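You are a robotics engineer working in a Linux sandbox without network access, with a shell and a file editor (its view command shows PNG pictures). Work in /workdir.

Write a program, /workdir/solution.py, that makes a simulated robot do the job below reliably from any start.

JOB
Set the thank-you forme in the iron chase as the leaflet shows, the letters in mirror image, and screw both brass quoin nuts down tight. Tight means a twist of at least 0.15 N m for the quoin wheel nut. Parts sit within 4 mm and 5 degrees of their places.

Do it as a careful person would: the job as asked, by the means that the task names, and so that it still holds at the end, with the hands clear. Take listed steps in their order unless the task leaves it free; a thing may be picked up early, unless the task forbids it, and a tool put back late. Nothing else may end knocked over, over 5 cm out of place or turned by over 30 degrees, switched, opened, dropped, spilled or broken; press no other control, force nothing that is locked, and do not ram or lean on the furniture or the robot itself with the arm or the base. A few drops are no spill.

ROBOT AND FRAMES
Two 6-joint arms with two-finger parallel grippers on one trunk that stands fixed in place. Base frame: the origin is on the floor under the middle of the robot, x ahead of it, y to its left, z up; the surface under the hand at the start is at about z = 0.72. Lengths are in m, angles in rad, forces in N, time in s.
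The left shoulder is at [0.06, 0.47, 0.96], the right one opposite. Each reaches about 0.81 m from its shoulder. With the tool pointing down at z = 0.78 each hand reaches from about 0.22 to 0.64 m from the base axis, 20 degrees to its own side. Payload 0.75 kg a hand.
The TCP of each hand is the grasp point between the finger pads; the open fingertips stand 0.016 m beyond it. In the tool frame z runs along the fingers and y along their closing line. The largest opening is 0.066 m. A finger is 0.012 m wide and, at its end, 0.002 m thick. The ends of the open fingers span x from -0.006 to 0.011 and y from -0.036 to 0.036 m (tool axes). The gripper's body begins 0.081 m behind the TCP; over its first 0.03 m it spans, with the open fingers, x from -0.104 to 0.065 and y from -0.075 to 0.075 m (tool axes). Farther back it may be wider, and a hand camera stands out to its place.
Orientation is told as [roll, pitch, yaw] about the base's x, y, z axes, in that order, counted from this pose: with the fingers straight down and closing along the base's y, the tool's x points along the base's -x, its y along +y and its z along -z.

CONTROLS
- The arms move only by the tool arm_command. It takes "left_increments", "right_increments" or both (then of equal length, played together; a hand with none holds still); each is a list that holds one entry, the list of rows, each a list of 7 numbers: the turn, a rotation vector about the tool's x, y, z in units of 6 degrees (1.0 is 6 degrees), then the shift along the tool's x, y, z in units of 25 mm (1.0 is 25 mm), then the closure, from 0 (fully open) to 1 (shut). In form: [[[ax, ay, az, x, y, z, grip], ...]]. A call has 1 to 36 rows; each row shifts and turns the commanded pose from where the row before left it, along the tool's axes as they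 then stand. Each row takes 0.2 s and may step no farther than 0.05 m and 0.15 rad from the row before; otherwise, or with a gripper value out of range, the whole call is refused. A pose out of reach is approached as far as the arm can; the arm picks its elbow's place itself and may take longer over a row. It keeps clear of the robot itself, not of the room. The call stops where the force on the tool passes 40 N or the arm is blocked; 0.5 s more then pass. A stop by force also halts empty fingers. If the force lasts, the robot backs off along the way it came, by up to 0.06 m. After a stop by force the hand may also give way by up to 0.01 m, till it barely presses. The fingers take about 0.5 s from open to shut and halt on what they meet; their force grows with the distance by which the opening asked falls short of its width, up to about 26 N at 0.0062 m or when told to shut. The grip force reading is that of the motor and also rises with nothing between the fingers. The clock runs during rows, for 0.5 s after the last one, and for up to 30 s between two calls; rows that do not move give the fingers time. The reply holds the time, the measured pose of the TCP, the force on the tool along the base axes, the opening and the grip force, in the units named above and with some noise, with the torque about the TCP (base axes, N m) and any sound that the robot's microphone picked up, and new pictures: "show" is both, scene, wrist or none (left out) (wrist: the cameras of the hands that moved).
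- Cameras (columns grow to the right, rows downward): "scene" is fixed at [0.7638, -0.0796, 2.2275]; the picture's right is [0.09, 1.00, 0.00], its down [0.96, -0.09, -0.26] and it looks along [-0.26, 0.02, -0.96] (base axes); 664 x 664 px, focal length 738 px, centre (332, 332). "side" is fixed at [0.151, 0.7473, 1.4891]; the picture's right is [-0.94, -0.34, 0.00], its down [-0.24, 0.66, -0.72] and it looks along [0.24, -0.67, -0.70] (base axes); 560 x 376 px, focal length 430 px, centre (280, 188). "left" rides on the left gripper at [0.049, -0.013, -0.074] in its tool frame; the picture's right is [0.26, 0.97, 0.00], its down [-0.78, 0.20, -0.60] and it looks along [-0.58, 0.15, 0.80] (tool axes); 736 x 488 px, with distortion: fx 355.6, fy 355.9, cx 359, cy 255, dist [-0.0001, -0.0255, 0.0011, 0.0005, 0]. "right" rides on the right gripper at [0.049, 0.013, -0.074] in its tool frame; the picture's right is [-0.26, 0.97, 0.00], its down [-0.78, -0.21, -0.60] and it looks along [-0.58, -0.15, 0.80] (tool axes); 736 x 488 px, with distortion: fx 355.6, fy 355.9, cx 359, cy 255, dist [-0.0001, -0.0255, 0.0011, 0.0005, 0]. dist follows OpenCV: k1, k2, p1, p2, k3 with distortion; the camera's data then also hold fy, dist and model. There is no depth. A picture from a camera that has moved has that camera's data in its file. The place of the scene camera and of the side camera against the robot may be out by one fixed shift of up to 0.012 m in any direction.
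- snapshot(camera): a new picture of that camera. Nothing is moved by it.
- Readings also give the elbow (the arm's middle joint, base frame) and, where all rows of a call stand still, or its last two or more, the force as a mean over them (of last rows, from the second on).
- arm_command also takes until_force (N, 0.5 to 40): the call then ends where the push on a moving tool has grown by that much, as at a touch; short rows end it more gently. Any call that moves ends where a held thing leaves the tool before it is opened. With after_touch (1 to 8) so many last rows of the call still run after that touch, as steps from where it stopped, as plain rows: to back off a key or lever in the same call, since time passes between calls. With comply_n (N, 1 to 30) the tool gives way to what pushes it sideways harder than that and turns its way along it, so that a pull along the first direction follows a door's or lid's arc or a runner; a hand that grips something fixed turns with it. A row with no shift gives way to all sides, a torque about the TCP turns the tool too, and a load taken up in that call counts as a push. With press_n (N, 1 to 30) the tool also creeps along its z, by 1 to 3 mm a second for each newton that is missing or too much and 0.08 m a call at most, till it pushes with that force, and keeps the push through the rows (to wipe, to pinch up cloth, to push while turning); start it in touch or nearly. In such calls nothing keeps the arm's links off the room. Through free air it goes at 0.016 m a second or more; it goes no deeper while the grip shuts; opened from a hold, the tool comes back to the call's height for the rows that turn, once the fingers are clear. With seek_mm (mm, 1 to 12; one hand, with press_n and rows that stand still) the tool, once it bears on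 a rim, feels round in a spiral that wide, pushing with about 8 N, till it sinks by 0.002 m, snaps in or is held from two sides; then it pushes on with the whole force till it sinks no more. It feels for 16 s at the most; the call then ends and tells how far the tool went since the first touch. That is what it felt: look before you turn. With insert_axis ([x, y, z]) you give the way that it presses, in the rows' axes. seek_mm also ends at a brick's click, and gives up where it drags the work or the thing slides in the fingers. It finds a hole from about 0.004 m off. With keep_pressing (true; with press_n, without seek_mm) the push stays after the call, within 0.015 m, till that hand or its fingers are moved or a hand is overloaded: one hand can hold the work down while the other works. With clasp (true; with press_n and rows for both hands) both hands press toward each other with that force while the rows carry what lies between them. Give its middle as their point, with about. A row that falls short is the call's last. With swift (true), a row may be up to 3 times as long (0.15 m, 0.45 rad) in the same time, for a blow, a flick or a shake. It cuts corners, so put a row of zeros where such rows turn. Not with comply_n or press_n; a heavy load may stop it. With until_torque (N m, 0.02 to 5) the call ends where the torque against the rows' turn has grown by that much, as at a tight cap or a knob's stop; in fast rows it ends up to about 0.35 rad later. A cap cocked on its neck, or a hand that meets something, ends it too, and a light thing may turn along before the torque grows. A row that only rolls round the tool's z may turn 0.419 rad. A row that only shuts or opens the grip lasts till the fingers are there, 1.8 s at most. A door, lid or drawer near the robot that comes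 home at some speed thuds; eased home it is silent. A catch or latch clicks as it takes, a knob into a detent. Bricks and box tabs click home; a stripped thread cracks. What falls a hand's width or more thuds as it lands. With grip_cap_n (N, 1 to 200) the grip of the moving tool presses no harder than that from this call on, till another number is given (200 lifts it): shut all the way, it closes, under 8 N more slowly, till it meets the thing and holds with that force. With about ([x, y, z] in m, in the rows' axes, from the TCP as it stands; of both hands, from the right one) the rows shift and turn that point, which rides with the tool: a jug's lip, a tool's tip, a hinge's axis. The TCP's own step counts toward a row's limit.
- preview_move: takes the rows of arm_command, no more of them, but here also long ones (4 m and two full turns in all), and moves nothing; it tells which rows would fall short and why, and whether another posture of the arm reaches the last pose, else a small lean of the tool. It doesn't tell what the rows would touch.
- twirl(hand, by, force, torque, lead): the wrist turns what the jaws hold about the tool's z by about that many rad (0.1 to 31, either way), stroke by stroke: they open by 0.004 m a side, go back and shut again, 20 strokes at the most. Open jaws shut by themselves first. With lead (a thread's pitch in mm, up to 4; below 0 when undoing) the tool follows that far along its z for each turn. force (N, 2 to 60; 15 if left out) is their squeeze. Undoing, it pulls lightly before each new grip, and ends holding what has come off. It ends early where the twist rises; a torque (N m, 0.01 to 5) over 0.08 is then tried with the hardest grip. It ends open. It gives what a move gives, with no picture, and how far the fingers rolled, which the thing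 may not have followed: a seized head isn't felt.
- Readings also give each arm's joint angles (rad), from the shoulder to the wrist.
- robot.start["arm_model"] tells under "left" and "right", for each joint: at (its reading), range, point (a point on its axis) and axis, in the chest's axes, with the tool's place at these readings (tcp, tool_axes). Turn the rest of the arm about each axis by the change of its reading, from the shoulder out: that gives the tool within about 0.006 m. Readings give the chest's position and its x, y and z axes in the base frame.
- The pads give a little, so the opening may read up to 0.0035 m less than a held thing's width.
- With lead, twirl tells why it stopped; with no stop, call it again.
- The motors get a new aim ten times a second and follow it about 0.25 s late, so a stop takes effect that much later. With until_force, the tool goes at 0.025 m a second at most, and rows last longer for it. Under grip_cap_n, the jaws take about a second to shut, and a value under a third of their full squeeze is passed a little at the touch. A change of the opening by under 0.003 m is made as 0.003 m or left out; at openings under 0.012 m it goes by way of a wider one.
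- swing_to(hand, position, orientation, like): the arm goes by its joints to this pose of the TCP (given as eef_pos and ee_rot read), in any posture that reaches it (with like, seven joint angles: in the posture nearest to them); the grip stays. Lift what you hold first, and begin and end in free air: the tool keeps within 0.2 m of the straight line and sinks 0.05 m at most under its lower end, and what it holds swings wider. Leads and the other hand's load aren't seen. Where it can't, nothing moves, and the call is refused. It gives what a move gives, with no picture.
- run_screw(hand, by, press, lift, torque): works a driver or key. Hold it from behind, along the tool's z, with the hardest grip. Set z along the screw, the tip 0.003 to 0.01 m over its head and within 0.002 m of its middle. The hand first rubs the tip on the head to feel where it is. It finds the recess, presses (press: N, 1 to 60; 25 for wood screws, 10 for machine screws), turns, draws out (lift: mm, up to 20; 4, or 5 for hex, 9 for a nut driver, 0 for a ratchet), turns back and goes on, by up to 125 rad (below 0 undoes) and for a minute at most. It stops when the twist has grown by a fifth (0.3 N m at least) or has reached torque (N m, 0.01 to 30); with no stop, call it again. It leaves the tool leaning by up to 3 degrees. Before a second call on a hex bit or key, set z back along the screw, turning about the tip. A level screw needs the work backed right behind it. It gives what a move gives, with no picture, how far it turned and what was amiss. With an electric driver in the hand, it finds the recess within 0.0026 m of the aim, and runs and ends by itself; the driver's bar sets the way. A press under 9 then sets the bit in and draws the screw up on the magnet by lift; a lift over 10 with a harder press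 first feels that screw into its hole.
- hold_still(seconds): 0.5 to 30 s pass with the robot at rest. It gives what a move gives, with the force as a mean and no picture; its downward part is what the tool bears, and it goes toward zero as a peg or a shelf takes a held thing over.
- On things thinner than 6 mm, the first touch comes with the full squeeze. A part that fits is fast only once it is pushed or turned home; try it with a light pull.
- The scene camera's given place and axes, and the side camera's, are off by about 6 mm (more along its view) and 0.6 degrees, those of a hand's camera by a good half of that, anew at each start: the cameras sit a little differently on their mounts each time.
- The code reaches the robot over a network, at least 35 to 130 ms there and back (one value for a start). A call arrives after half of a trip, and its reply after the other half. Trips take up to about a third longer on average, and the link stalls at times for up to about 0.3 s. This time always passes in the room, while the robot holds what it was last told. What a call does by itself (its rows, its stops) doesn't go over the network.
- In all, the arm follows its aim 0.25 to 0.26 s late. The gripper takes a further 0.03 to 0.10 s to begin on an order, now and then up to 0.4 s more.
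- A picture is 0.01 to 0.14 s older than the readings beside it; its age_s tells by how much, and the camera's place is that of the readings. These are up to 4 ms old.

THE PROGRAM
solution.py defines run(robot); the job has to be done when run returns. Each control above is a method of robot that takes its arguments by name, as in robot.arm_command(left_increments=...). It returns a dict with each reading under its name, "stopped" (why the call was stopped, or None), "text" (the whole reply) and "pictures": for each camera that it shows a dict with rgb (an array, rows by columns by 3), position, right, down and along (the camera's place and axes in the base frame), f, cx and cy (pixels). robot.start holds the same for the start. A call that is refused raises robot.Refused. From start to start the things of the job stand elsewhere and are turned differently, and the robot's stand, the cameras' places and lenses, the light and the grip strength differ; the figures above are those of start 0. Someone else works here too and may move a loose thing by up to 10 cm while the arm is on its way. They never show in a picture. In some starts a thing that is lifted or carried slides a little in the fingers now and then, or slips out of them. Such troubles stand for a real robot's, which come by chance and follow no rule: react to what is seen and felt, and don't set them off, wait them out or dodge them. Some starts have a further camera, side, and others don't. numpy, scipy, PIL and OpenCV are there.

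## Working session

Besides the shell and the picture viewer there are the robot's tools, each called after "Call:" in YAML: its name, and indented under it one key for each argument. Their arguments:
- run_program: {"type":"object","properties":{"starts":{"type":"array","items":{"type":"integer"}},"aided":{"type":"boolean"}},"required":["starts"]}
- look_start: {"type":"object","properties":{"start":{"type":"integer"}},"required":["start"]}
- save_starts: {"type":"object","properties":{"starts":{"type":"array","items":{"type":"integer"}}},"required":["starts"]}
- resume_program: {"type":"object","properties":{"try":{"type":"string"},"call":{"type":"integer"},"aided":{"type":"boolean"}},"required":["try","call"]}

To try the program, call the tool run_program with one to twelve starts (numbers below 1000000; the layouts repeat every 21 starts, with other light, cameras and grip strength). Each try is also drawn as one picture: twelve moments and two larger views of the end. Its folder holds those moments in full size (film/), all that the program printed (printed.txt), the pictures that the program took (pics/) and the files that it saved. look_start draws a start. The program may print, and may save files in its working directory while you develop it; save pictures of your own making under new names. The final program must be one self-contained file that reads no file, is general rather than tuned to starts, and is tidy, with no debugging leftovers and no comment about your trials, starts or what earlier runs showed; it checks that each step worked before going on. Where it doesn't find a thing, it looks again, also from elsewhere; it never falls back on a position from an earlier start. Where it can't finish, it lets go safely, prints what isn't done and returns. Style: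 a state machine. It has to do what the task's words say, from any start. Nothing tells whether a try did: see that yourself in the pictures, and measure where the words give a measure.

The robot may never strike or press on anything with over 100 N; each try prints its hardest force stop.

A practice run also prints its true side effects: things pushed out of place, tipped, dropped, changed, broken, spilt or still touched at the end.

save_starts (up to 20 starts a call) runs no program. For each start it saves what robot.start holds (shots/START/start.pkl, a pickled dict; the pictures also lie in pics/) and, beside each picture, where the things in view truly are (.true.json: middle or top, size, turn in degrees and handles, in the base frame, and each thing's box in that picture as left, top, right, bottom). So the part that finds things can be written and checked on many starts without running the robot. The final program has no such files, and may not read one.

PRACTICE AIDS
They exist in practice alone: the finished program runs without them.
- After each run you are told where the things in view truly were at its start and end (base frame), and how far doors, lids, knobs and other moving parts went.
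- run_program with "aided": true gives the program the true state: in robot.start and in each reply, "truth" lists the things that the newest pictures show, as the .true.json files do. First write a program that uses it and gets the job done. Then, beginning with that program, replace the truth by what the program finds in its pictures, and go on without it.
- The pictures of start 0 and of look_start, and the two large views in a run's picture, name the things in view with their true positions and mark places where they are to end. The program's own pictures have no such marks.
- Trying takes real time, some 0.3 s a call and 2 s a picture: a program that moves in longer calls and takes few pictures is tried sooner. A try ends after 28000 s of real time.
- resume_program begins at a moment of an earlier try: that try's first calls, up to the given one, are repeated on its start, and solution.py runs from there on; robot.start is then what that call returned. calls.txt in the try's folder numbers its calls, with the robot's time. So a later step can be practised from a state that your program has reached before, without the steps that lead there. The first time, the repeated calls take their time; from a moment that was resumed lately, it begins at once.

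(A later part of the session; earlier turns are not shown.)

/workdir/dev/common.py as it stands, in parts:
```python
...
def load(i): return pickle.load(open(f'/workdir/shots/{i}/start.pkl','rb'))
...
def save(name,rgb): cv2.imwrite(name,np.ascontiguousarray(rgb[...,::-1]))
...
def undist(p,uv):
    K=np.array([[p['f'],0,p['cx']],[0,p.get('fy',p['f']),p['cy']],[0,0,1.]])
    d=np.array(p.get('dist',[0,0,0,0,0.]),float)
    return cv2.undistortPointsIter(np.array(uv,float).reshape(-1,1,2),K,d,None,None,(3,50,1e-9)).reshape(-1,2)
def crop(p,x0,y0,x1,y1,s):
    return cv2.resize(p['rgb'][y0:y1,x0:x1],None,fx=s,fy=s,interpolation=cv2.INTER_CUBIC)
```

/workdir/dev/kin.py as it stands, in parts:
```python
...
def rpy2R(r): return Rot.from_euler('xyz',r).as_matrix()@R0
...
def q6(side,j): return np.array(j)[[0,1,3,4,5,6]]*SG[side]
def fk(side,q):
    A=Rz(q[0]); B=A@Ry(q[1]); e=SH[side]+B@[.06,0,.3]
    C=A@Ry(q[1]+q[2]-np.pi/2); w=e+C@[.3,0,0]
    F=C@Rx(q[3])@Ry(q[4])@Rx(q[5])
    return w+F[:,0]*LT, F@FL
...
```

Call:
run_program:
  starts: [0,2,5]
  aided: true

```text
start 0: the program crashed; ended at 163 s after 63 calls; force stops 1, the hardest at 43 N; side effects: none; picture: runs/005_start0/film.png
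truly, at the start (base frame, m): wood letter o block middle [0.328, 0.155, 0.732], turned 169.0 degrees; wood letter t block middle [0.44, 0.419, 0.732], turned -59.0 degrees; wood heart ornament middle [0.538, 0.243, 0.732], turned -84.0 degrees; wood letter n block middle [0.418, 0.153, 0.732], turned -64.0 degrees; wood letter u block middle [0.304, -0.067, 0.732], turned 99.0 degrees; wood letter k block middle [0.533, 0.168, 0.732], turned -148.0 degrees; wood letter a block middle [0.461, 0.332, 0.732], turned -92.0 degrees; wood heart ornament middle [0.544, 0.322, 0.732], turned 86.0 degrees; wood letter h block middle [0.452, 0.083, 0.732], turned -80.0 degrees; wood letter y block middle [0.535, 0.474, 0.732], turned 93.0 degrees; wide furniture block middle [0.276, -0.18, 0.727], turned 84.0 degrees; wide furniture block middle [0.631, -0.345, 0.727], turned -8.0 degrees; narrow furniture block middle [0.388, -0.36, 0.727], turned 130.0 degrees; narrow furniture block middle [0.637, -0.455, 0.727], turned 32.0 degrees; reglet strip middle [0.342, -0.585, 0.727], turned 170.0 degrees; quoin bar middle [0.503, -0.351, 0.727], turned -90.0 degrees
truly, at the end (base frame, m): wood letter o block middle [0.261, 0.128, 0.732], turned 167.0 degrees; wood letter t block middle [0.44, 0.419, 0.732], turned -59.0 degrees; wood heart ornament middle [0.538, 0.243, 0.732], turned -84.0 degrees; wood letter n block middle [0.418, 0.153, 0.732], turned -64.0 degrees; wood letter u block middle [0.304, -0.067, 0.732], turned 99.0 degrees; wood letter k block middle [0.533, 0.168, 0.732], turned -148.0 degrees; wood letter a block middle [0.461, 0.332, 0.732], turned -92.0 degrees; wood heart ornament middle [0.544, 0.322, 0.732], turned 86.0 degrees; wood letter h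 block middle [0.452, 0.083, 0.732], turned -80.0 degrees; wood letter y block middle [0.535, 0.474, 0.732], turned 93.0 degrees; wide furniture block middle [0.276, -0.18, 0.727], turned 84.0 degrees; wide furniture block middle [0.631, -0.345, 0.727], turned -8.0 degrees; narrow furniture block middle [0.388, -0.36, 0.727], turned 130.0 degrees; narrow furniture block middle [0.637, -0.455, 0.727], turned 32.0 degrees; reglet strip middle [0.342, -0.585, 0.727], turned 170.0 degrees; quoin bar middle [0.503, -0.351, 0.727], turned -90.0 degrees
0.8 [0.4887, -0.1017, 0.8021] [0.0, -0.145, 0.503] [-7.59, -6.33, 1.69] None 0.0 19.0
0.77 [0.4911, -0.1, 0.7755] [0.002, -0.155, 0.503] [0.49, 0.65, 2.75] None 0.0 18.5
0.76 [0.4908, -0.1003, 0.7636] [0.0, -0.152, 0.501] [-1.17, -0.66, 2.69] None 0.0 18.8
0.755 [0.49, -0.1011, 0.7581] [0.0, -0.149, 0.501] [-3.79, -3.46, 3.11] None 0.0 18.5
0.75 [0.4903, -0.1009, 0.7533] [0.0, -0.15, 0.501] [-3.25, -2.73, 3.23] None 0.0 19.1
0.745 [0.4902, -0.101, 0.7485] [0.0, -0.149, 0.501] [-4.83, -4.42, 3.05] None 0.0 18.4
0.74 [0.4898, -0.1012, 0.7433] [0.0, -0.149, 0.499] [-4.58, -4.01, 3.29] None 0.0 18.4
0.735 [0.49, -0.1012, 0.7421] [-0.002, -0.147, 0.499] [-10.11, -9.28, 10.33] None 0.0 18.8
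0.73 [0.4901, -0.1012, 0.742] [-0.002, -0.149, 0.499] [-14.15, -12.7, 18.45] None 0.0 18.7
0.725 [0.4903, -0.1011, 0.7419] [-0.002, -0.149, 0.501] [-20.34, -17.93, 26.31] None 0.0 18.9
Traceback (most recent call last):
  File "solution.py", line 90, in run
    print(z,r['right_eef_pos'],r['right_ee_rot'],r['right_mean force'],r['stopped'],r['right_grip_width'],r['right_gripper_force'])
                                                 ~^^^^^^^^^^^^^^^^^^^^
KeyError: 'right_mean force'

start 2: the program ran to its end; ended at 156 s after 62 calls; force stops 1, the hardest at 40 N; side effects: none; picture: runs/005_start2/film.png
truly, at the start (base frame, m): wood letter o block middle [0.481, 0.079, 0.732], turned 88.0 degrees; wood letter t block middle [0.479, 0.153, 0.732], turned 140.0 degrees; wood heart ornament middle [0.498, 0.221, 0.732], turned -123.0 degrees; wood letter n block middle [0.305, 0.004, 0.732], turned 45.0 degrees; wood letter u block middle [0.291, -0.093, 0.732], turned 159.0 degrees; wood letter k block middle [0.577, 0.307, 0.732], turned -21.0 degrees; wood letter a block middle [0.255, 0.291, 0.732], turned -143.0 degrees; wood heart ornament middle [0.59, 0.223, 0.732], turned -62.0 degrees; wood letter h block middle [0.644, 0.459, 0.732], turned -166.0 degrees; wood letter y block middle [0.517, 0.334, 0.732], turned 89.0 degrees; wide furniture block middle [0.304, -0.334, 0.727], turned -93.0 degrees; wide furniture block middle [0.586, -0.642, 0.727], turned 169.0 degrees; narrow furniture block middle [0.433, -0.513, 0.727], turned -93.0 degrees; narrow furniture block middle [0.369, -0.454, 0.727], turned -93.0 degrees; reglet strip middle [0.35, -0.596, 0.727], turned 150.0 degrees; quoin bar middle [0.479, -0.322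, 0.727], turned 54.0 degrees
truly, at the end (base frame, m): wood letter o block middle [0.481, 0.079, 0.732], turned 88.0 degrees; wood letter t block middle [0.479, 0.153, 0.732], turned 140.0 degrees; wood heart ornament middle [0.498, 0.221, 0.732], turned -123.0 degrees; wood letter n block middle [0.305, 0.004, 0.732], turned 45.0 degrees; wood letter u block middle [0.291, -0.093, 0.732], turned 159.0 degrees; wood letter k block middle [0.577, 0.307, 0.732], turned -21.0 degrees; wood letter a block middle [0.255, 0.291, 0.732], turned -143.0 degrees; wood heart ornament middle [0.59, 0.223, 0.732], turned -62.0 degrees; wood letter h block middle [0.644, 0.459, 0.732], turned -166.0 degrees; wood letter y block middle [0.517, 0.334, 0.732], turned 89.0 degrees; wide furniture block middle [0.304, -0.334, 0.727], turned -93.0 degrees; wide furniture block middle [0.586, -0.642, 0.727], turned 169.0 degrees; narrow furniture block middle [0.433, -0.513, 0.727], turned -93.0 degrees; narrow furniture block middle [0.369, -0.454, 0.727], turned -93.0 degrees; reglet strip middle [0.35, -0.596, 0.727], turned 150.0 degrees; quoin bar middle [0.479, -0.322, 0.727], turned 54.0 degrees
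0.8 [0.4886, -0.1007, 0.8008] [-0.005, -0.138, 0.499] [-8.48, -7.61, 2.19] None 0.0 18.5
0.77 [0.4911, -0.0981, 0.7743] [-0.004, -0.149, 0.501] [-1.69, -1.72, 2.56] None 0.0 18.5
0.76 [0.491, -0.0984, 0.7636] [-0.004, -0.147, 0.501] [-3.3, -2.81, 3.25] None 0.0 18.0
0.755 [0.4912, -0.0984, 0.7592] [-0.004, -0.147, 0.501] [-1.9, -1.87, 2.87] None 0.0 18.2
0.75 [0.4907, -0.0989, 0.7533] [-0.004, -0.143, 0.503] [-4.45, -2.96, 3.42] None 0.0 18.7
0.745 [0.4915, -0.0982, 0.7498] [-0.002, -0.15, 0.503] [-0.63, -0.03, 3.22] None 0.0 19.0
0.74 [0.4909, -0.099, 0.7439] [-0.003, -0.145, 0.503] [-3.58, -3.03, 4.56] None 0.0 19.0
0.735 [0.491, -0.0989, 0.7438] [-0.003, -0.145, 0.503] [-14.58, -12.04, 13.51] None 0.0 18.4
0.73 [0.4912, -0.0989, 0.7436] [-0.003, -0.145, 0.503] [-17.75, -15.15, 21.08] None 0.0 18.4
0.725 [0.492, -0.0988, 0.744] [-0.005, -0.149, 0.506] [-21.75, -18.77, 27.46] stopped in row 3 (right hand): the force on the tool passed its limit at 40 N (the readings are from after the stop); the commanded pose is now the measured one 0.0 0.0
time_s: 156.2
left_eef_pos: [0.3282, 0.4195, 0.9673]
left_ee_rot: [-0.014, 0.0, -0.002]
left_contact_force: [0.5, -0.6, 0.6]
left_mean force: [1.09, -0.18, -0.15]
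left_ft_torque: [0.03, 0.16, -0.01]
left_grip_width: 0.0657
left_gripper_force: 0.0
left_joint angles: [0.176, -0.23, 0.0, 2.138, 0.014, 1.234, 0.168]
left_elbow: [0.0502, 0.4721, 1.2661]
right_eef_pos: [0.492, -0.0988, 0.744]
right_ee_rot: [-0.005, -0.149, 0.506]
right_contact_force: [5.4, 4.6, 0.4]
right_mean force: [-21.75, -18.77, 27.46]
right_ft_torque: [-0.19, 0.15, 0.01]
right_grip_width: 0.0
right_gripper_force: 0.0
right_joint angles: [0.723, 0.948, 0.0, 1.127, -0.045, 0.923, 0.243]
right_elbow: [0.2691, -0.286, 1.087]
right joints allow a turn about the tool's z of: [2.793, -3.316]
chest position: [-0.0002, -0.0001, 0.96]
chest axes: [[1.0, 0.0001, 0.0], [-0.0001, 1.0, 0.0], [0.0, 0.0, 1.0]]
stops so far: 1, the hardest at 40 N
stopped in row 3 (right hand): the force on the tool passed its limit at 40 N (the readings are from after the stop); the commanded pose is now the measured one

start 5: the program ran to its end; ended at 55 s after 23 calls; force stops 0; side effects: none; picture: runs/005_start5/film.png
truly, at the start (base frame, m): wood letter o block middle [0.299, 0.023, 0.732], turned 158.0 degrees; wood letter t block middle [0.313, 0.118, 0.732], turned 39.0 degrees; wood heart ornament middle [0.313, 0.457, 0.732], turned 15.0 degrees; wood letter n block middle [0.446, 0.261, 0.732], turned 97.0 degrees; wood letter u block middle [0.355, 0.244, 0.732], turned 119.0 degrees; wood letter k block middle [0.493, 0.362, 0.732], turned -49.0 degrees; wood letter a block middle [0.617, 0.5, 0.732], turned -144.0 degrees; wood heart ornament middle [0.585, 0.348, 0.732], turned -174.0 degrees; wood letter h block middle [0.235, 0.253, 0.732], turned -146.0 degrees; wood letter y block middle [0.314, 0.329, 0.732], turned 34.0 degrees; wide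 furniture block middle [0.34, -0.286, 0.727], turned 125.0 degrees; wide furniture block middle [0.631, -0.214, 0.727], turned -86.0 degrees; narrow furniture block middle [0.45, -0.394, 0.727], turned -86.0 degrees; narrow furniture block middle [0.586, -0.471, 0.727], turned 15.0 degrees; reglet strip middle [0.26, -0.093, 0.727], turned 156.0 degrees; quoin bar middle [0.466, -0.262, 0.727], turned -121.0 degrees
truly, at the end (base frame, m): wood letter o block middle [0.299, 0.023, 0.732], turned 158.0 degrees; wood letter t block middle [0.313, 0.118, 0.732], turned 39.0 degrees; wood heart ornament middle [0.313, 0.457, 0.732], turned 15.0 degrees; wood letter n block middle [0.446, 0.261, 0.732], turned 97.0 degrees; wood letter u block middle [0.355, 0.244, 0.732], turned 119.0 degrees; wood letter k block middle [0.493, 0.362, 0.732], turned -49.0 degrees; wood letter a block middle [0.617, 0.5, 0.732], turned -144.0 degrees; wood heart ornament middle [0.585, 0.348, 0.732], turned -174.0 degrees; wood letter h block middle [0.235, 0.253, 0.732], turned -146.0 degrees; wood letter y block middle [0.314, 0.329, 0.732], turned 34.0 degrees; wide furniture block middle [0.34, -0.286, 0.727], turned 125.0 degrees; wide furniture block middle [0.631, -0.214, 0.727], turned -86.0 degrees; narrow furniture block middle [0.45, -0.394, 0.727], turned -86.0 degrees; narrow furniture block middle [0.586, -0.471, 0.727], turned 15.0 degrees; reglet strip middle [0.26, -0.093, 0.727], turned 156.0 degrees; quoin bar middle [0.466, -0.262, 0.727], turned -121.0 degrees
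```

```bash
cd /workdir; cat runs/005_start0/printed.txt | cut -c1-200; df -h /workdir | tail -1
```

```text
0.8 [0.4887, -0.1017, 0.8021] [0.0, -0.145, 0.503] [-7.59, -6.33, 1.69] None 0.0 19.0
0.77 [0.4911, -0.1, 0.7755] [0.002, -0.155, 0.503] [0.49, 0.65, 2.75] None 0.0 18.5
0.76 [0.4908, -0.1003, 0.7636] [0.0, -0.152, 0.501] [-1.17, -0.66, 2.69] None 0.0 18.8
0.755 [0.49, -0.1011, 0.7581] [0.0, -0.149, 0.501] [-3.79, -3.46, 3.11] None 0.0 18.5
0.75 [0.4903, -0.1009, 0.7533] [0.0, -0.15, 0.501] [-3.25, -2.73, 3.23] None 0.0 19.1
0.745 [0.4902, -0.101, 0.7485] [0.0, -0.149, 0.501] [-4.83, -4.42, 3.05] None 0.0 18.4
0.74 [0.4898, -0.1012, 0.7433] [0.0, -0.149, 0.499] [-4.58, -4.01, 3.29] None 0.0 18.4
0.735 [0.49, -0.1012, 0.7421] [-0.002, -0.147, 0.499] [-10.11, -9.28, 10.33] None 0.0 18.8
0.73 [0.4901, -0.1012, 0.742] [-0.002, -0.149, 0.499] [-14.15, -12.7, 18.45] None 0.0 18.7
0.725 [0.4903, -0.1011, 0.7419] [-0.002, -0.149, 0.501] [-20.34, -17.93, 26.31] None 0.0 18.9
Traceback (most recent call last):
  File "solution.py", line 90, in run
    print(z,r['right_eef_pos'],r['right_ee_rot'],r['right_mean force'],r['stopped'],r['right_grip_width'],r['right_gripper_force'])
                                                 ~^^^^^^^^^^^^^^^^^^^^
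KeyError: 'right_mean force'
/dev/vda        252G  1.9G   80G   3% /
```

```bash
cd /workdir/dev; cat > t5.py <<'E'
from common import *
log=pickle.load(open('../runs/005_start2/log.pkl','rb'))
F=[d for d in log[1:] if d['tag']=='finger' and d['side']=='right']
print([d['right_grip_width'] for d in F])
g=lambda im:(255*(im/255.)**0.5).astype(np.uint8)
ims=[g(d['pictures']['right']['rgb']) for d in F[:6]]
save('../tmp/a.png',np.vstack([np.hstack(ims[i:i+2]) for i in (0,2,4)]))
ims=[]
for d in log[1:]:
    if d['tag'].startswith('item'):
        p=d['pictures'][d['side']]; ims.append(g(p['rgb'][20:240,250:470]) if d['side']=='left' else g(p['rgb'][20:240,250:470]))
ims+=[ims[0]*0]*(-len(ims)%7)
save('../tmp/b.png',np.vstack([np.hstack(ims[i:i+7]) for i in range(0,len(ims),7)]))
E
python3 t5.py
```

```text
[0.066, 0.046, 0.033, 0.02, 0.01, 0.0, 0.066]
```

View /workdir/tmp/a.png

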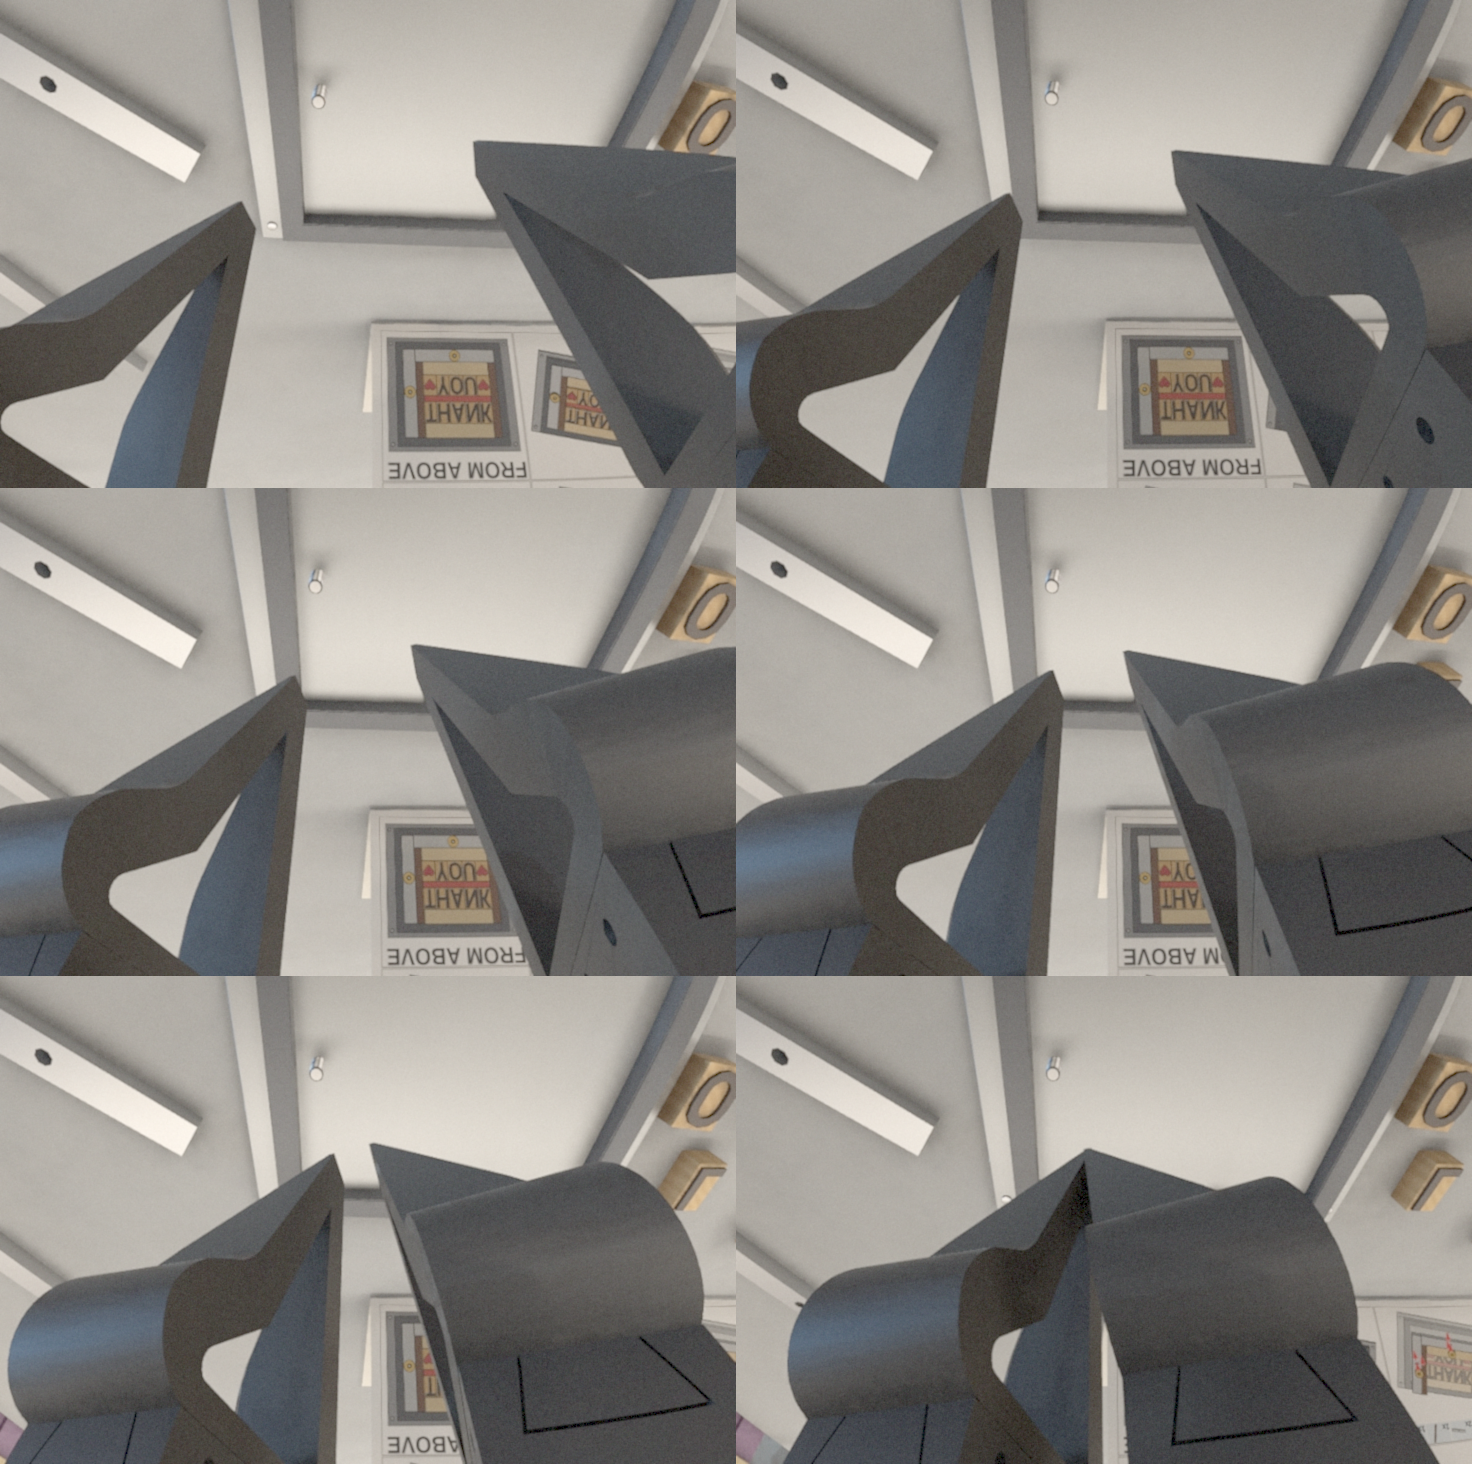

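View /workdir/tmp/b.png

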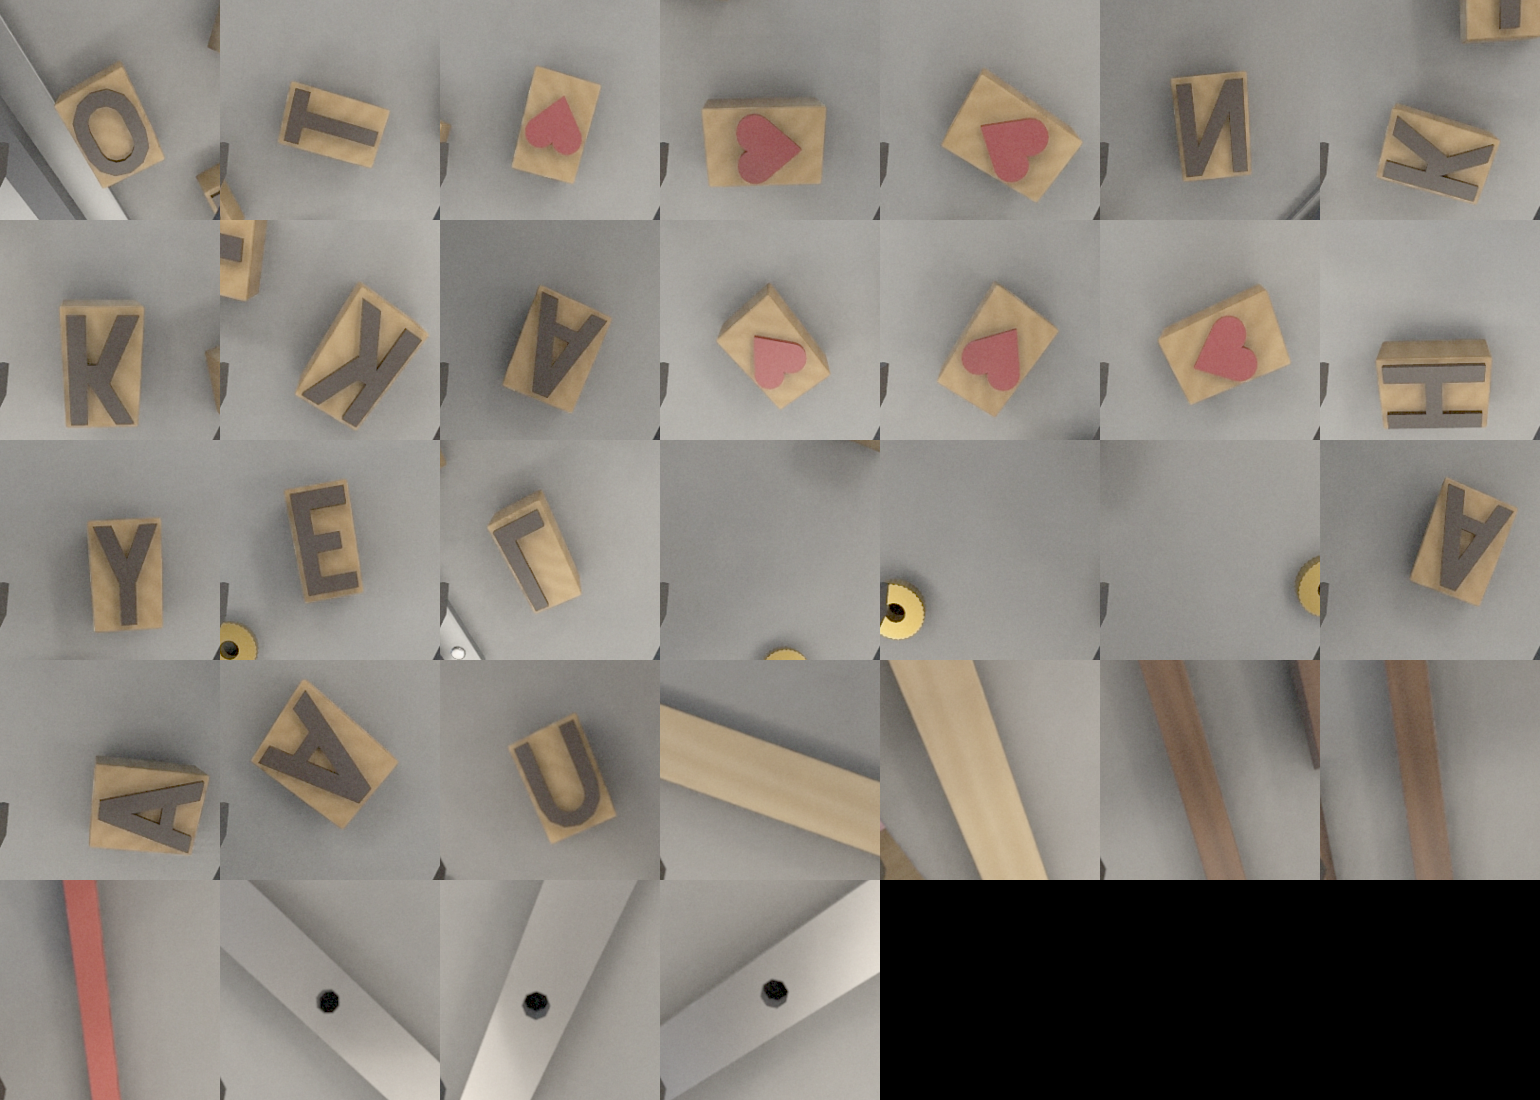

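```bash
cd /workdir/dev; cat > t6.py <<'E'
from common import *
from kin import *
np.set_printoptions(precision=1,suppress=True,linewidth=200)
log=pickle.load(open('../runs/005_start2/log.pkl','rb'))
F=[d for d in log[1:] if d['tag']=='finger' and d['side']=='right']
d=F[0]; p=d['pictures']['right']; Rm=rpy2R(d['right_ee_rot']); Rc=Rm.T@np.array([p['right'],p['down'],p['along']]).T; c=Rm.T@(p['position']-d['right_eef_pos'])
print(c*1000,Rc*1000)
W=[.066,.046,.033,.02,.01,0]
def tri(obs):
    A=np.zeros((3,3)); b=np.zeros(3); L=[]
    for sg,k,uv in obs:
        u=Rc@np.r_[undist(p,uv)[0],1]; u/=np.linalg.norm(u); o=c-[0,sg*W[k]/2,0]
        S=np.array([1,sg,1]); u=u*S; o=o*S
        M=np.eye(3)-np.outer(u,u); A+=M; b+=M@o; L.append((M,o))
    x=np.linalg.solve(A,b); return x*1000,np.array([np.linalg.norm(M@(x-o))*1000 for M,o in L])
def inner(sg,k,uv):
    u=Rc@np.r_[undist(p,uv)[0],1]; return (c+u*(sg*W[k]/2-c[1])/u[1])*1000
print('tip near A',tri([(-1,0,(241,203)),(-1,1,(271,194)),(-1,2,(294,188)),(-1,3,(316,183)),(-1,4,(333,179))]))
print('tip near B',tri([(1,0,(474,141)),(1,1,(436,151)),(1,2,(412,157)),(1,3,(389,163)),(1,4,(370,168))]))
print('tip far A',tri([(-1,0,(255,230)),(-1,1,(285,222)),(-1,2,(306,217)),(-1,3,(327,212)),(-1,4,(343,208))]))
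print('tip far B',tri([(1,0,(476,176)),(1,1,(440,184)),(1,2,(417,189))]))
print('bend',tri([(-1,0,(78,318)),(-1,1,(143,303)),(-1,2,(184,296)),(-1,3,(218,289)),(-1,4,(249,283))]))
print('cyl end top',tri([(-1,4,(85,305)),(-1,5,(120,294)),(1,4,(600,187)),(1,5,(540,202))]))
print('cyl end side',tri([(-1,4,(8,390)),(-1,5,(52,380)),(1,4,(703,330)),(1,5,(622,340))]))
for sg,k,uv in [(-1,0,(241,203)),(-1,0,(255,230)),(-1,0,(207,487)),(1,0,(474,141)),(1,0,(476,176)),(1,0,(647,487)),(-1,0,(78,318)),(-1,2,(120,300)),(-1,2,(80,325)),(-1,2,(62,375)),(-1,2,(75,430)),(-1,2,(57,487))]: print(sg,uv,inner(sg,k,uv))
g=lambda im:(255*(im/255.)**0.5).astype(np.uint8)
P=lambda k:F[k]['pictures']['right']
save('../tmp/a.png',g(np.hstack([crop(P(0),200,185,280,265,5),crop(P(0),455,125,535,205,5),crop(P(4),315,155,395,235,5),crop(P(5),315,155,395,235,5)])))
E
python3 t6.py
```

```text
[ 49.   12.4 -74.1] [[-255.5 -775.  -578.1]
 [ 966.8 -205.5 -151.9]
 [  -1.  -597.6  801.8]]
tip near A (array([10.5,  0.1, 17. ]), array([0.4, 0.4, 0.2, 0.1, 0. ]))
tip near B (array([10.5,  0.6, 18.3]), array([0.2, 0. , 0. , 0.2, 0.2]))
tip far A (array([ 0.9, -0. , 17. ]), array([0.3, 0.1, 0.1, 0.1, 0.1]))
tip far B (array([ 0.7,  0.4, 18.2]), array([0.1, 0. , 0.1]))
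bend (array([ 21.7,   5. , -37. ]), array([0.6, 0.6, 0.7, 0.2, 0.5]))
cyl end top (array([ 25.7,  27.6, -39.1]), array([0.4, 0.5, 0.8, 0.5]))
cyl end side (array([ 26.7,  24.8, -56.3]), array([2. , 2.4, 2.4, 2. ]))
-1 (241, 203) [ 10.1 -33.   17.1]
-1 (255, 230) [  0.5 -33.   17.1]
-1 (207, 487) [-14.  -33.  -47.7]
1 (474, 141) [11.7 33.  15.8]
1 (476, 176) [ 1.5 33.  16.5]
1 (647, 487) [ -3.1  33.  -58.3]
-1 (78, 318) [ 24.9 -33.  -41.3]
-1 (120, 300) [ 31.5 -16.5 -48.8]
-1 (80, 325) [ 33.1 -16.5 -53.5]
-1 (62, 375) [ 31.7 -16.5 -57.6]
-1 (75, 430) [ 28.  -16.5 -60.2]
-1 (57, 487) [ 26.9 -16.5 -64.1]
```

View /workdir/tmp/a.png

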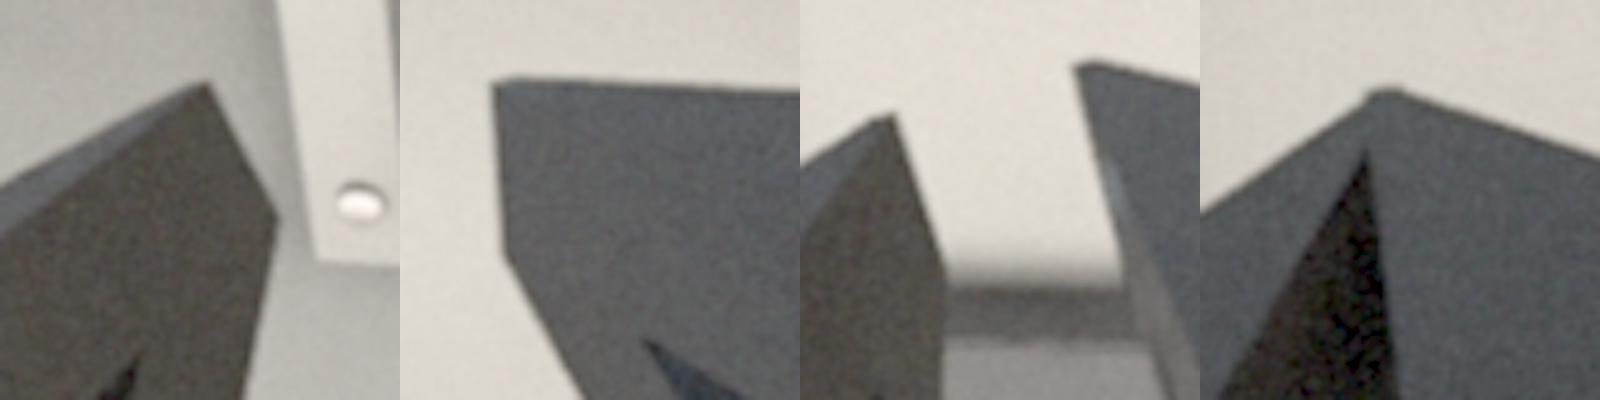

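Call:
save_starts:
  starts: [21,22,23,24,25,26,27,28,29,30,31,32,33,34,35,36,37,38,39,40]

```text
shots/21: start.pkl, pics/000_scene.true.json, pics/000_right.true.json, pics/000_left.true.json, pics/000_side.true.json
shots/22: start.pkl, pics/000_scene.true.json, pics/000_right.true.json, pics/000_left.true.json, pics/000_side.true.json
shots/23: start.pkl, pics/000_scene.true.json, pics/000_right.true.json, pics/000_left.true.json, pics/000_side.true.json
shots/24: start.pkl, pics/000_scene.true.json, pics/000_right.true.json, pics/000_left.true.json, pics/000_side.true.json
shots/25: start.pkl, pics/000_scene.true.json, pics/000_right.true.json, pics/000_left.true.json, pics/000_side.true.json
shots/26: start.pkl, pics/000_scene.true.json, pics/000_right.true.json, pics/000_left.true.json, pics/000_side.true.json
shots/27: start.pkl, pics/000_scene.true.json, pics/000_right.true.json, pics/000_left.true.json, pics/000_side.true.json
shots/28: start.pkl, pics/000_scene.true.json, pics/000_right.true.json, pics/000_left.true.json, pics/000_side.true.json
shots/29: start.pkl, pics/000_scene.true.json, pics/000_right.true.json, pics/000_left.true.json, pics/000_side.true.json
shots/30: start.pkl, pics/000_scene.true.json, pics/000_right.true.json, pics/000_left.true.json, pics/000_side.true.json
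shots/31: start.pkl, pics/000_scene.true.json, pics/000_right.true.json, pics/000_left.true.json, pics/000_side.true.json
shots/32: start.pkl, pics/000_scene.true.json, pics/000_right.true.json, pics/000_left.true.json, pics/000_side.true.json
shots/33: start.pkl, pics/000_scene.true.json, pics/000_right.true.json, pics/000_left.true.json, pics/000_side.true.json
shots/34: start.pkl, pics/000_scene.true.json, pics/000_right.true.json, pics/000_left.true.json, pics/000_side.true.json
shots/35: start.pkl, pics/000_scene.true.json, pics/000_right.true.json, pics/000_left.true.json, pics/000_side.true.json
shots/36: start.pkl, pics/000_scene.true.json, pics/000_right.true.json, pics/000_left.true.json, pics/000_side.true.json
shots/37: start.pkl, pics/000_scene.true.json, pics/000_right.true.json, pics/000_left.true.json, pics/000_side.true.json
shots/38: start.pkl, pics/000_scene.true.json, pics/000_right.true.json, pics/000_left.true.json, pics/000_side.true.json
shots/39: start.pkl, pics/000_scene.true.json, pics/000_right.true.json, pics/000_left.true.json, pics/000_side.true.json
shots/40: start.pkl, pics/000_scene.true.json, pics/000_right.true.json, pics/000_left.true.json, pics/000_side.true.json
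```

```bash
cd /workdir/dev; cat > t7.py <<'E'
from common import *
from kin import *
np.set_printoptions(precision=3,suppress=True,linewidth=200)
L=[];B=[]
for i in range(20):
    T={}
    for f in glob.glob(f'../shots/{i}/pics/*.true.json'):
        for t in json.load(open(f))['things']: T[(t['name'],tuple(t['centre']))]=t
    l=np.array([k[1][:2] for k in T if 'wood' in k[0]]); b=np.array([k[1][:2] for k in T if 'wood' not in k[0]])
    rl=np.minimum(np.hypot(l[:,0]-.06,l[:,1]-.47),np.hypot(l[:,0]-.06,l[:,1]+.47)); rb=np.minimum(np.hypot(b[:,0]-.06,b[:,1]-.47),np.hypot(b[:,0]-.06,b[:,1]+.47))
    print(i,len(T),'letters',l.min(0),l.max(0),'r',round(rl.min(),2),round(rl.max(),3),'bars',b.min(0),b.max(0),round(rb.min(),2),round(rb.max(),3),{k[0] for k in T if 'wood' not in k[0] and 'furn' not in k[0]}-{'reglet strip','quoin bar'})
run='004_start0'
R,t,X,ci,pi,ob,e=pickle.load(open(f'../tmp/sfm_{run}.pkl','rb'))
g=np.array([3.62,-4.73,9.97,4.57,4.34,-1.07,5.74])/1000; G=Rot.from_rotvec(g[:3]).as_matrix(); cc=np.array([.5,0,.75])
X=cc+g[3:6]+(1+g[6])*(X-cc)@G.T; Y=X[(X[:,0]>.62)&(X[:,0]<.9)&(X[:,2]>.73)&(X[:,1]>-.1)&(X[:,1]<.5)]
for k in range(5):
    A=np.c_[np.ones(len(Y)),Y[:,1],Y[:,2]-.72]; c=np.linalg.lstsq(A,Y[:,0],rcond=None)[0]; r=abs(A@c-Y[:,0]); Y=Y[r<max(.001,3*np.median(r))]
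print(c,len(Y),Y.min(0),Y.max(0))
a=json.load(open('../shots/0/pics/000_scene.true.json'))['things'][0]; b=json.load(open('../shots/21/pics/000_scene.true.json'))['things'][0]; print(a,b)
E
python3 t7.py
```

```text
0 16 letters [ 0.304 -0.067] [0.544 0.474] r 0.38 0.561 bars [ 0.276 -0.585] [ 0.637 -0.18 ] 0.3 0.585 set()
1 16 letters [ 0.292 -0.174] [0.642 0.441] r 0.3 0.653 bars [ 0.326 -0.592] [ 0.707 -0.32 ] 0.31 0.655 set()
2 16 letters [ 0.255 -0.093] [0.644 0.459] r 0.26 0.585 bars [ 0.304 -0.642] [ 0.586 -0.322] 0.28 0.553 set()
3 16 letters [0.246 0.2  ] [0.624 0.589] r 0.21 0.576 bars [ 0.289 -0.39 ] [0.686 0.006] 0.25 0.687 set()
4 16 letters [ 0.201 -0.01 ] [0.649 0.434] r 0.27 0.608 bars [ 0.298 -0.623] [ 0.468 -0.288] 0.25 0.436 set()
5 16 letters [0.235 0.023] [0.617 0.5  ] r 0.25 0.558 bars [ 0.26  -0.471] [ 0.631 -0.093] 0.34 0.626 set()
6 16 letters [0.286 0.109] [0.635 0.476] r 0.23 0.61 bars [ 0.298 -0.473] [ 0.731 -0.039] 0.37 0.682 set()
7 16 letters [ 0.205 -0.178] [0.559 0.465] r 0.22 0.537 bars [ 0.246 -0.587] [ 0.628 -0.284] 0.26 0.569 set()
8 16 letters [ 0.194 -0.031] [0.682 0.474] r 0.26 0.696 bars [ 0.281 -0.532] [ 0.603 -0.196] 0.3 0.565 set()
9 16 letters [ 0.295 -0.054] [0.602 0.51 ] r 0.31 0.584 bars [ 0.243 -0.547] [ 0.642 -0.175] 0.2 0.583 set()
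10 16 letters [ 0.271 -0.151] [0.617 0.389] r 0.37 0.58 bars [ 0.333 -0.662] [ 0.63  -0.353] 0.3 0.57 set()
11 16 letters [0.26  0.053] [0.572 0.567] r 0.29 0.532 bars [ 0.241 -0.378] [ 0.676 -0.053] 0.25 0.67 set()
12 16 letters [0.212 0.128] [0.595 0.551] r 0.15 0.543 bars [ 0.368 -0.47 ] [ 0.66  -0.186] 0.32 0.664 set()
13 16 letters [0.208 0.134] [0.56  0.608] r 0.19 0.511 bars [ 0.22  -0.503] [ 0.584 -0.042] 0.22 0.611 set()
14 16 letters [0.304 0.107] [0.604 0.443] r 0.3 0.581 bars [ 0.325 -0.593] [ 0.519 -0.317] 0.3 0.48 set()
15 16 letters [ 0.33  -0.036] [0.678 0.513] r 0.31 0.619 bars [ 0.296 -0.563] [ 0.71  -0.158] 0.33 0.699 set()
16 16 letters [ 0.281 -0.069] [0.695 0.418] r 0.25 0.637 bars [ 0.311 -0.555] [ 0.672 -0.148] 0.27 0.63 set()
17 16 letters [ 0.274 -0.026] [0.607 0.456] r 0.21 0.567 bars [ 0.263 -0.517] [ 0.626 -0.142] 0.34 0.572 set()
18 16 letters [0.214 0.069] [0.576 0.478] r 0.17 0.569 bars [ 0.273 -0.615] [ 0.453 -0.132] 0.3 0.411 set()
19 16 letters [0.293 0.074] [0.642 0.503] r 0.3 0.582 bars [ 0.297 -0.559] [ 0.617 -0.14 ] 0.3 0.564 set()
[0.628 0.114 0.581] 412 [ 0.636 -0.037  0.73 ] [0.755 0.346 0.909]
{'name': 'wood letter o block', 'centre': [0.328, 0.155, 0.732], 'size': [0.031, 0.042, 0.023], 'yaw': 169.0, 'tilt': 0, 'foot_top_z': [0.72, 0.743], 'box': [418, 310, 438, 328]} {'name': 'wood letter o block', 'centre': [0.328, 0.155, 0.732], 'size': [0.031, 0.042, 0.023], 'yaw': 169.0, 'tilt': 0, 'foot_top_z': [0.72, 0.743], 'box': [412, 323, 436, 344]}
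```

```bash
cd /workdir
cd dev; cat > t8.py <<'E'
from kin import *
np.set_printoptions(precision=2,suppress=True,linewidth=200)
def jac(s,q):
    p,R=fk(s,q); J=np.zeros((6,6))
    for j in range(6):
        d=q.copy(); d[j]+=1e-5; p1,R1=fk(s,d); J[:3,j]=(p1-p)/1e-5; J[3:,j]=Rot.from_matrix(R1@R.T).as_rotvec()/1e-5
    return J
for run in ('004_start0','004_start1','005_start2'):
  log=pickle.load(open(f'../runs/{run}/log.pkl','rb'))
  for s in ('left','right'):
    for tag in ('j','other'):
      D=[d for d in log[1:] if d['side']==s and (d['tag'][0]=='j')==(tag=='j') and not d['stopped']]
      if not D: continue
      q=np.array([q6(s,d[s+'_joint angles']) for d in D]); e=q-np.array([d['qc'] for d in D])
      tau=np.array([jac(s,a).T@np.r_[d[s+'_contact_force'],d[s+'_ft_torque']] for a,d in zip(q,D)])
      out=[]
      for j in range(6):
        c=np.polyfit(e[:,j],tau[:,j],1); out.append(f'K{c[0]:6.1f} e0 {-c[1]/c[0]*1000:5.1f} sd {np.std(tau[:,j]-np.polyval(c,e[:,j]))/abs(c[0])*1000:4.1f}')
      print(run[4:],s[0],tag[0],'|'.join(out))
E
python3 t8.py
```

```text
start0 l j K  21.4 e0   2.3 sd 14.9|K  64.2 e0   1.7 sd  8.6|K 166.8 e0  -3.3 sd  7.4|K   8.7 e0  -6.5 sd 11.5|K  62.2 e0   5.1 sd 13.1|K   2.0 e0   3.3 sd 19.7
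start0 l o K  -9.3 e0   8.1 sd 67.2|K -28.8 e0  32.2 sd 28.7|K 108.4 e0   3.5 sd 24.7|K   2.2 e0  -7.5 sd 58.0|K  16.1 e0  38.3 sd 153.3|K  -2.0 e0   2.9 sd 17.6
start0 r j K  25.4 e0  -2.0 sd 10.8|K  62.6 e0   9.0 sd  7.8|K 149.6 e0  -8.6 sd  7.1|K   1.7 e0 -10.9 sd 59.5|K  49.4 e0   4.7 sd 14.9|K   3.4 e0  -0.4 sd 12.0
start0 r o K  20.2 e0  -0.2 sd 29.6|K -17.2 e0  62.3 sd 37.4|K  38.3 e0  -9.8 sd 71.9|K   5.8 e0  -8.4 sd 18.2|K  16.3 e0   6.6 sd 136.9|K   0.4 e0 -28.6 sd 76.9
start1 l j K  33.0 e0   1.7 sd  9.1|K  73.0 e0   4.3 sd  8.6|K  99.2 e0  -8.0 sd 13.7|K   1.7 e0   7.5 sd 58.9|K  81.2 e0   5.3 sd 10.0|K   3.9 e0  11.7 sd 10.1
start1 l o K -24.7 e0   1.5 sd 21.3|K -20.2 e0  53.1 sd 42.6|K  22.4 e0   4.8 sd 132.5|K   3.2 e0  -5.6 sd 38.4|K  32.2 e0  17.1 sd 79.6|K  -2.5 e0   3.0 sd 10.7
start1 r j K   4.7 e0   5.2 sd 57.4|K  93.7 e0   8.7 sd  6.2|K 235.5 e0 -10.1 sd  4.6|K   7.0 e0  -3.1 sd 14.8|K  95.9 e0   5.3 sd  6.1|K   3.1 e0  -2.3 sd 12.7
start1 r o K  59.5 e0   0.9 sd  9.1|K -24.8 e0  39.4 sd 45.2|K -30.4 e0 -18.3 sd 112.1|K   4.6 e0   4.7 sd 29.4|K 127.3 e0   6.8 sd 18.8|K   0.2 e0 -12.5 sd 182.8
start2 l o K  18.0 e0   3.2 sd 15.5|K -20.4 e0  29.9 sd 38.0|K 182.8 e0  -1.0 sd 11.7|K   0.9 e0  15.8 sd 120.4|K-101.8 e0  -2.3 sd 19.3|K   3.3 e0   2.9 sd 10.2
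start2 r o K -10.7 e0   0.7 sd 21.7|K  82.0 e0  10.6 sd 17.0|K  76.0 e0 -15.3 sd 27.3|K  -7.0 e0   7.1 sd 15.2|K  64.5 e0   0.7 sd 23.6|K   4.2 e0  -4.6 sd  9.1
```

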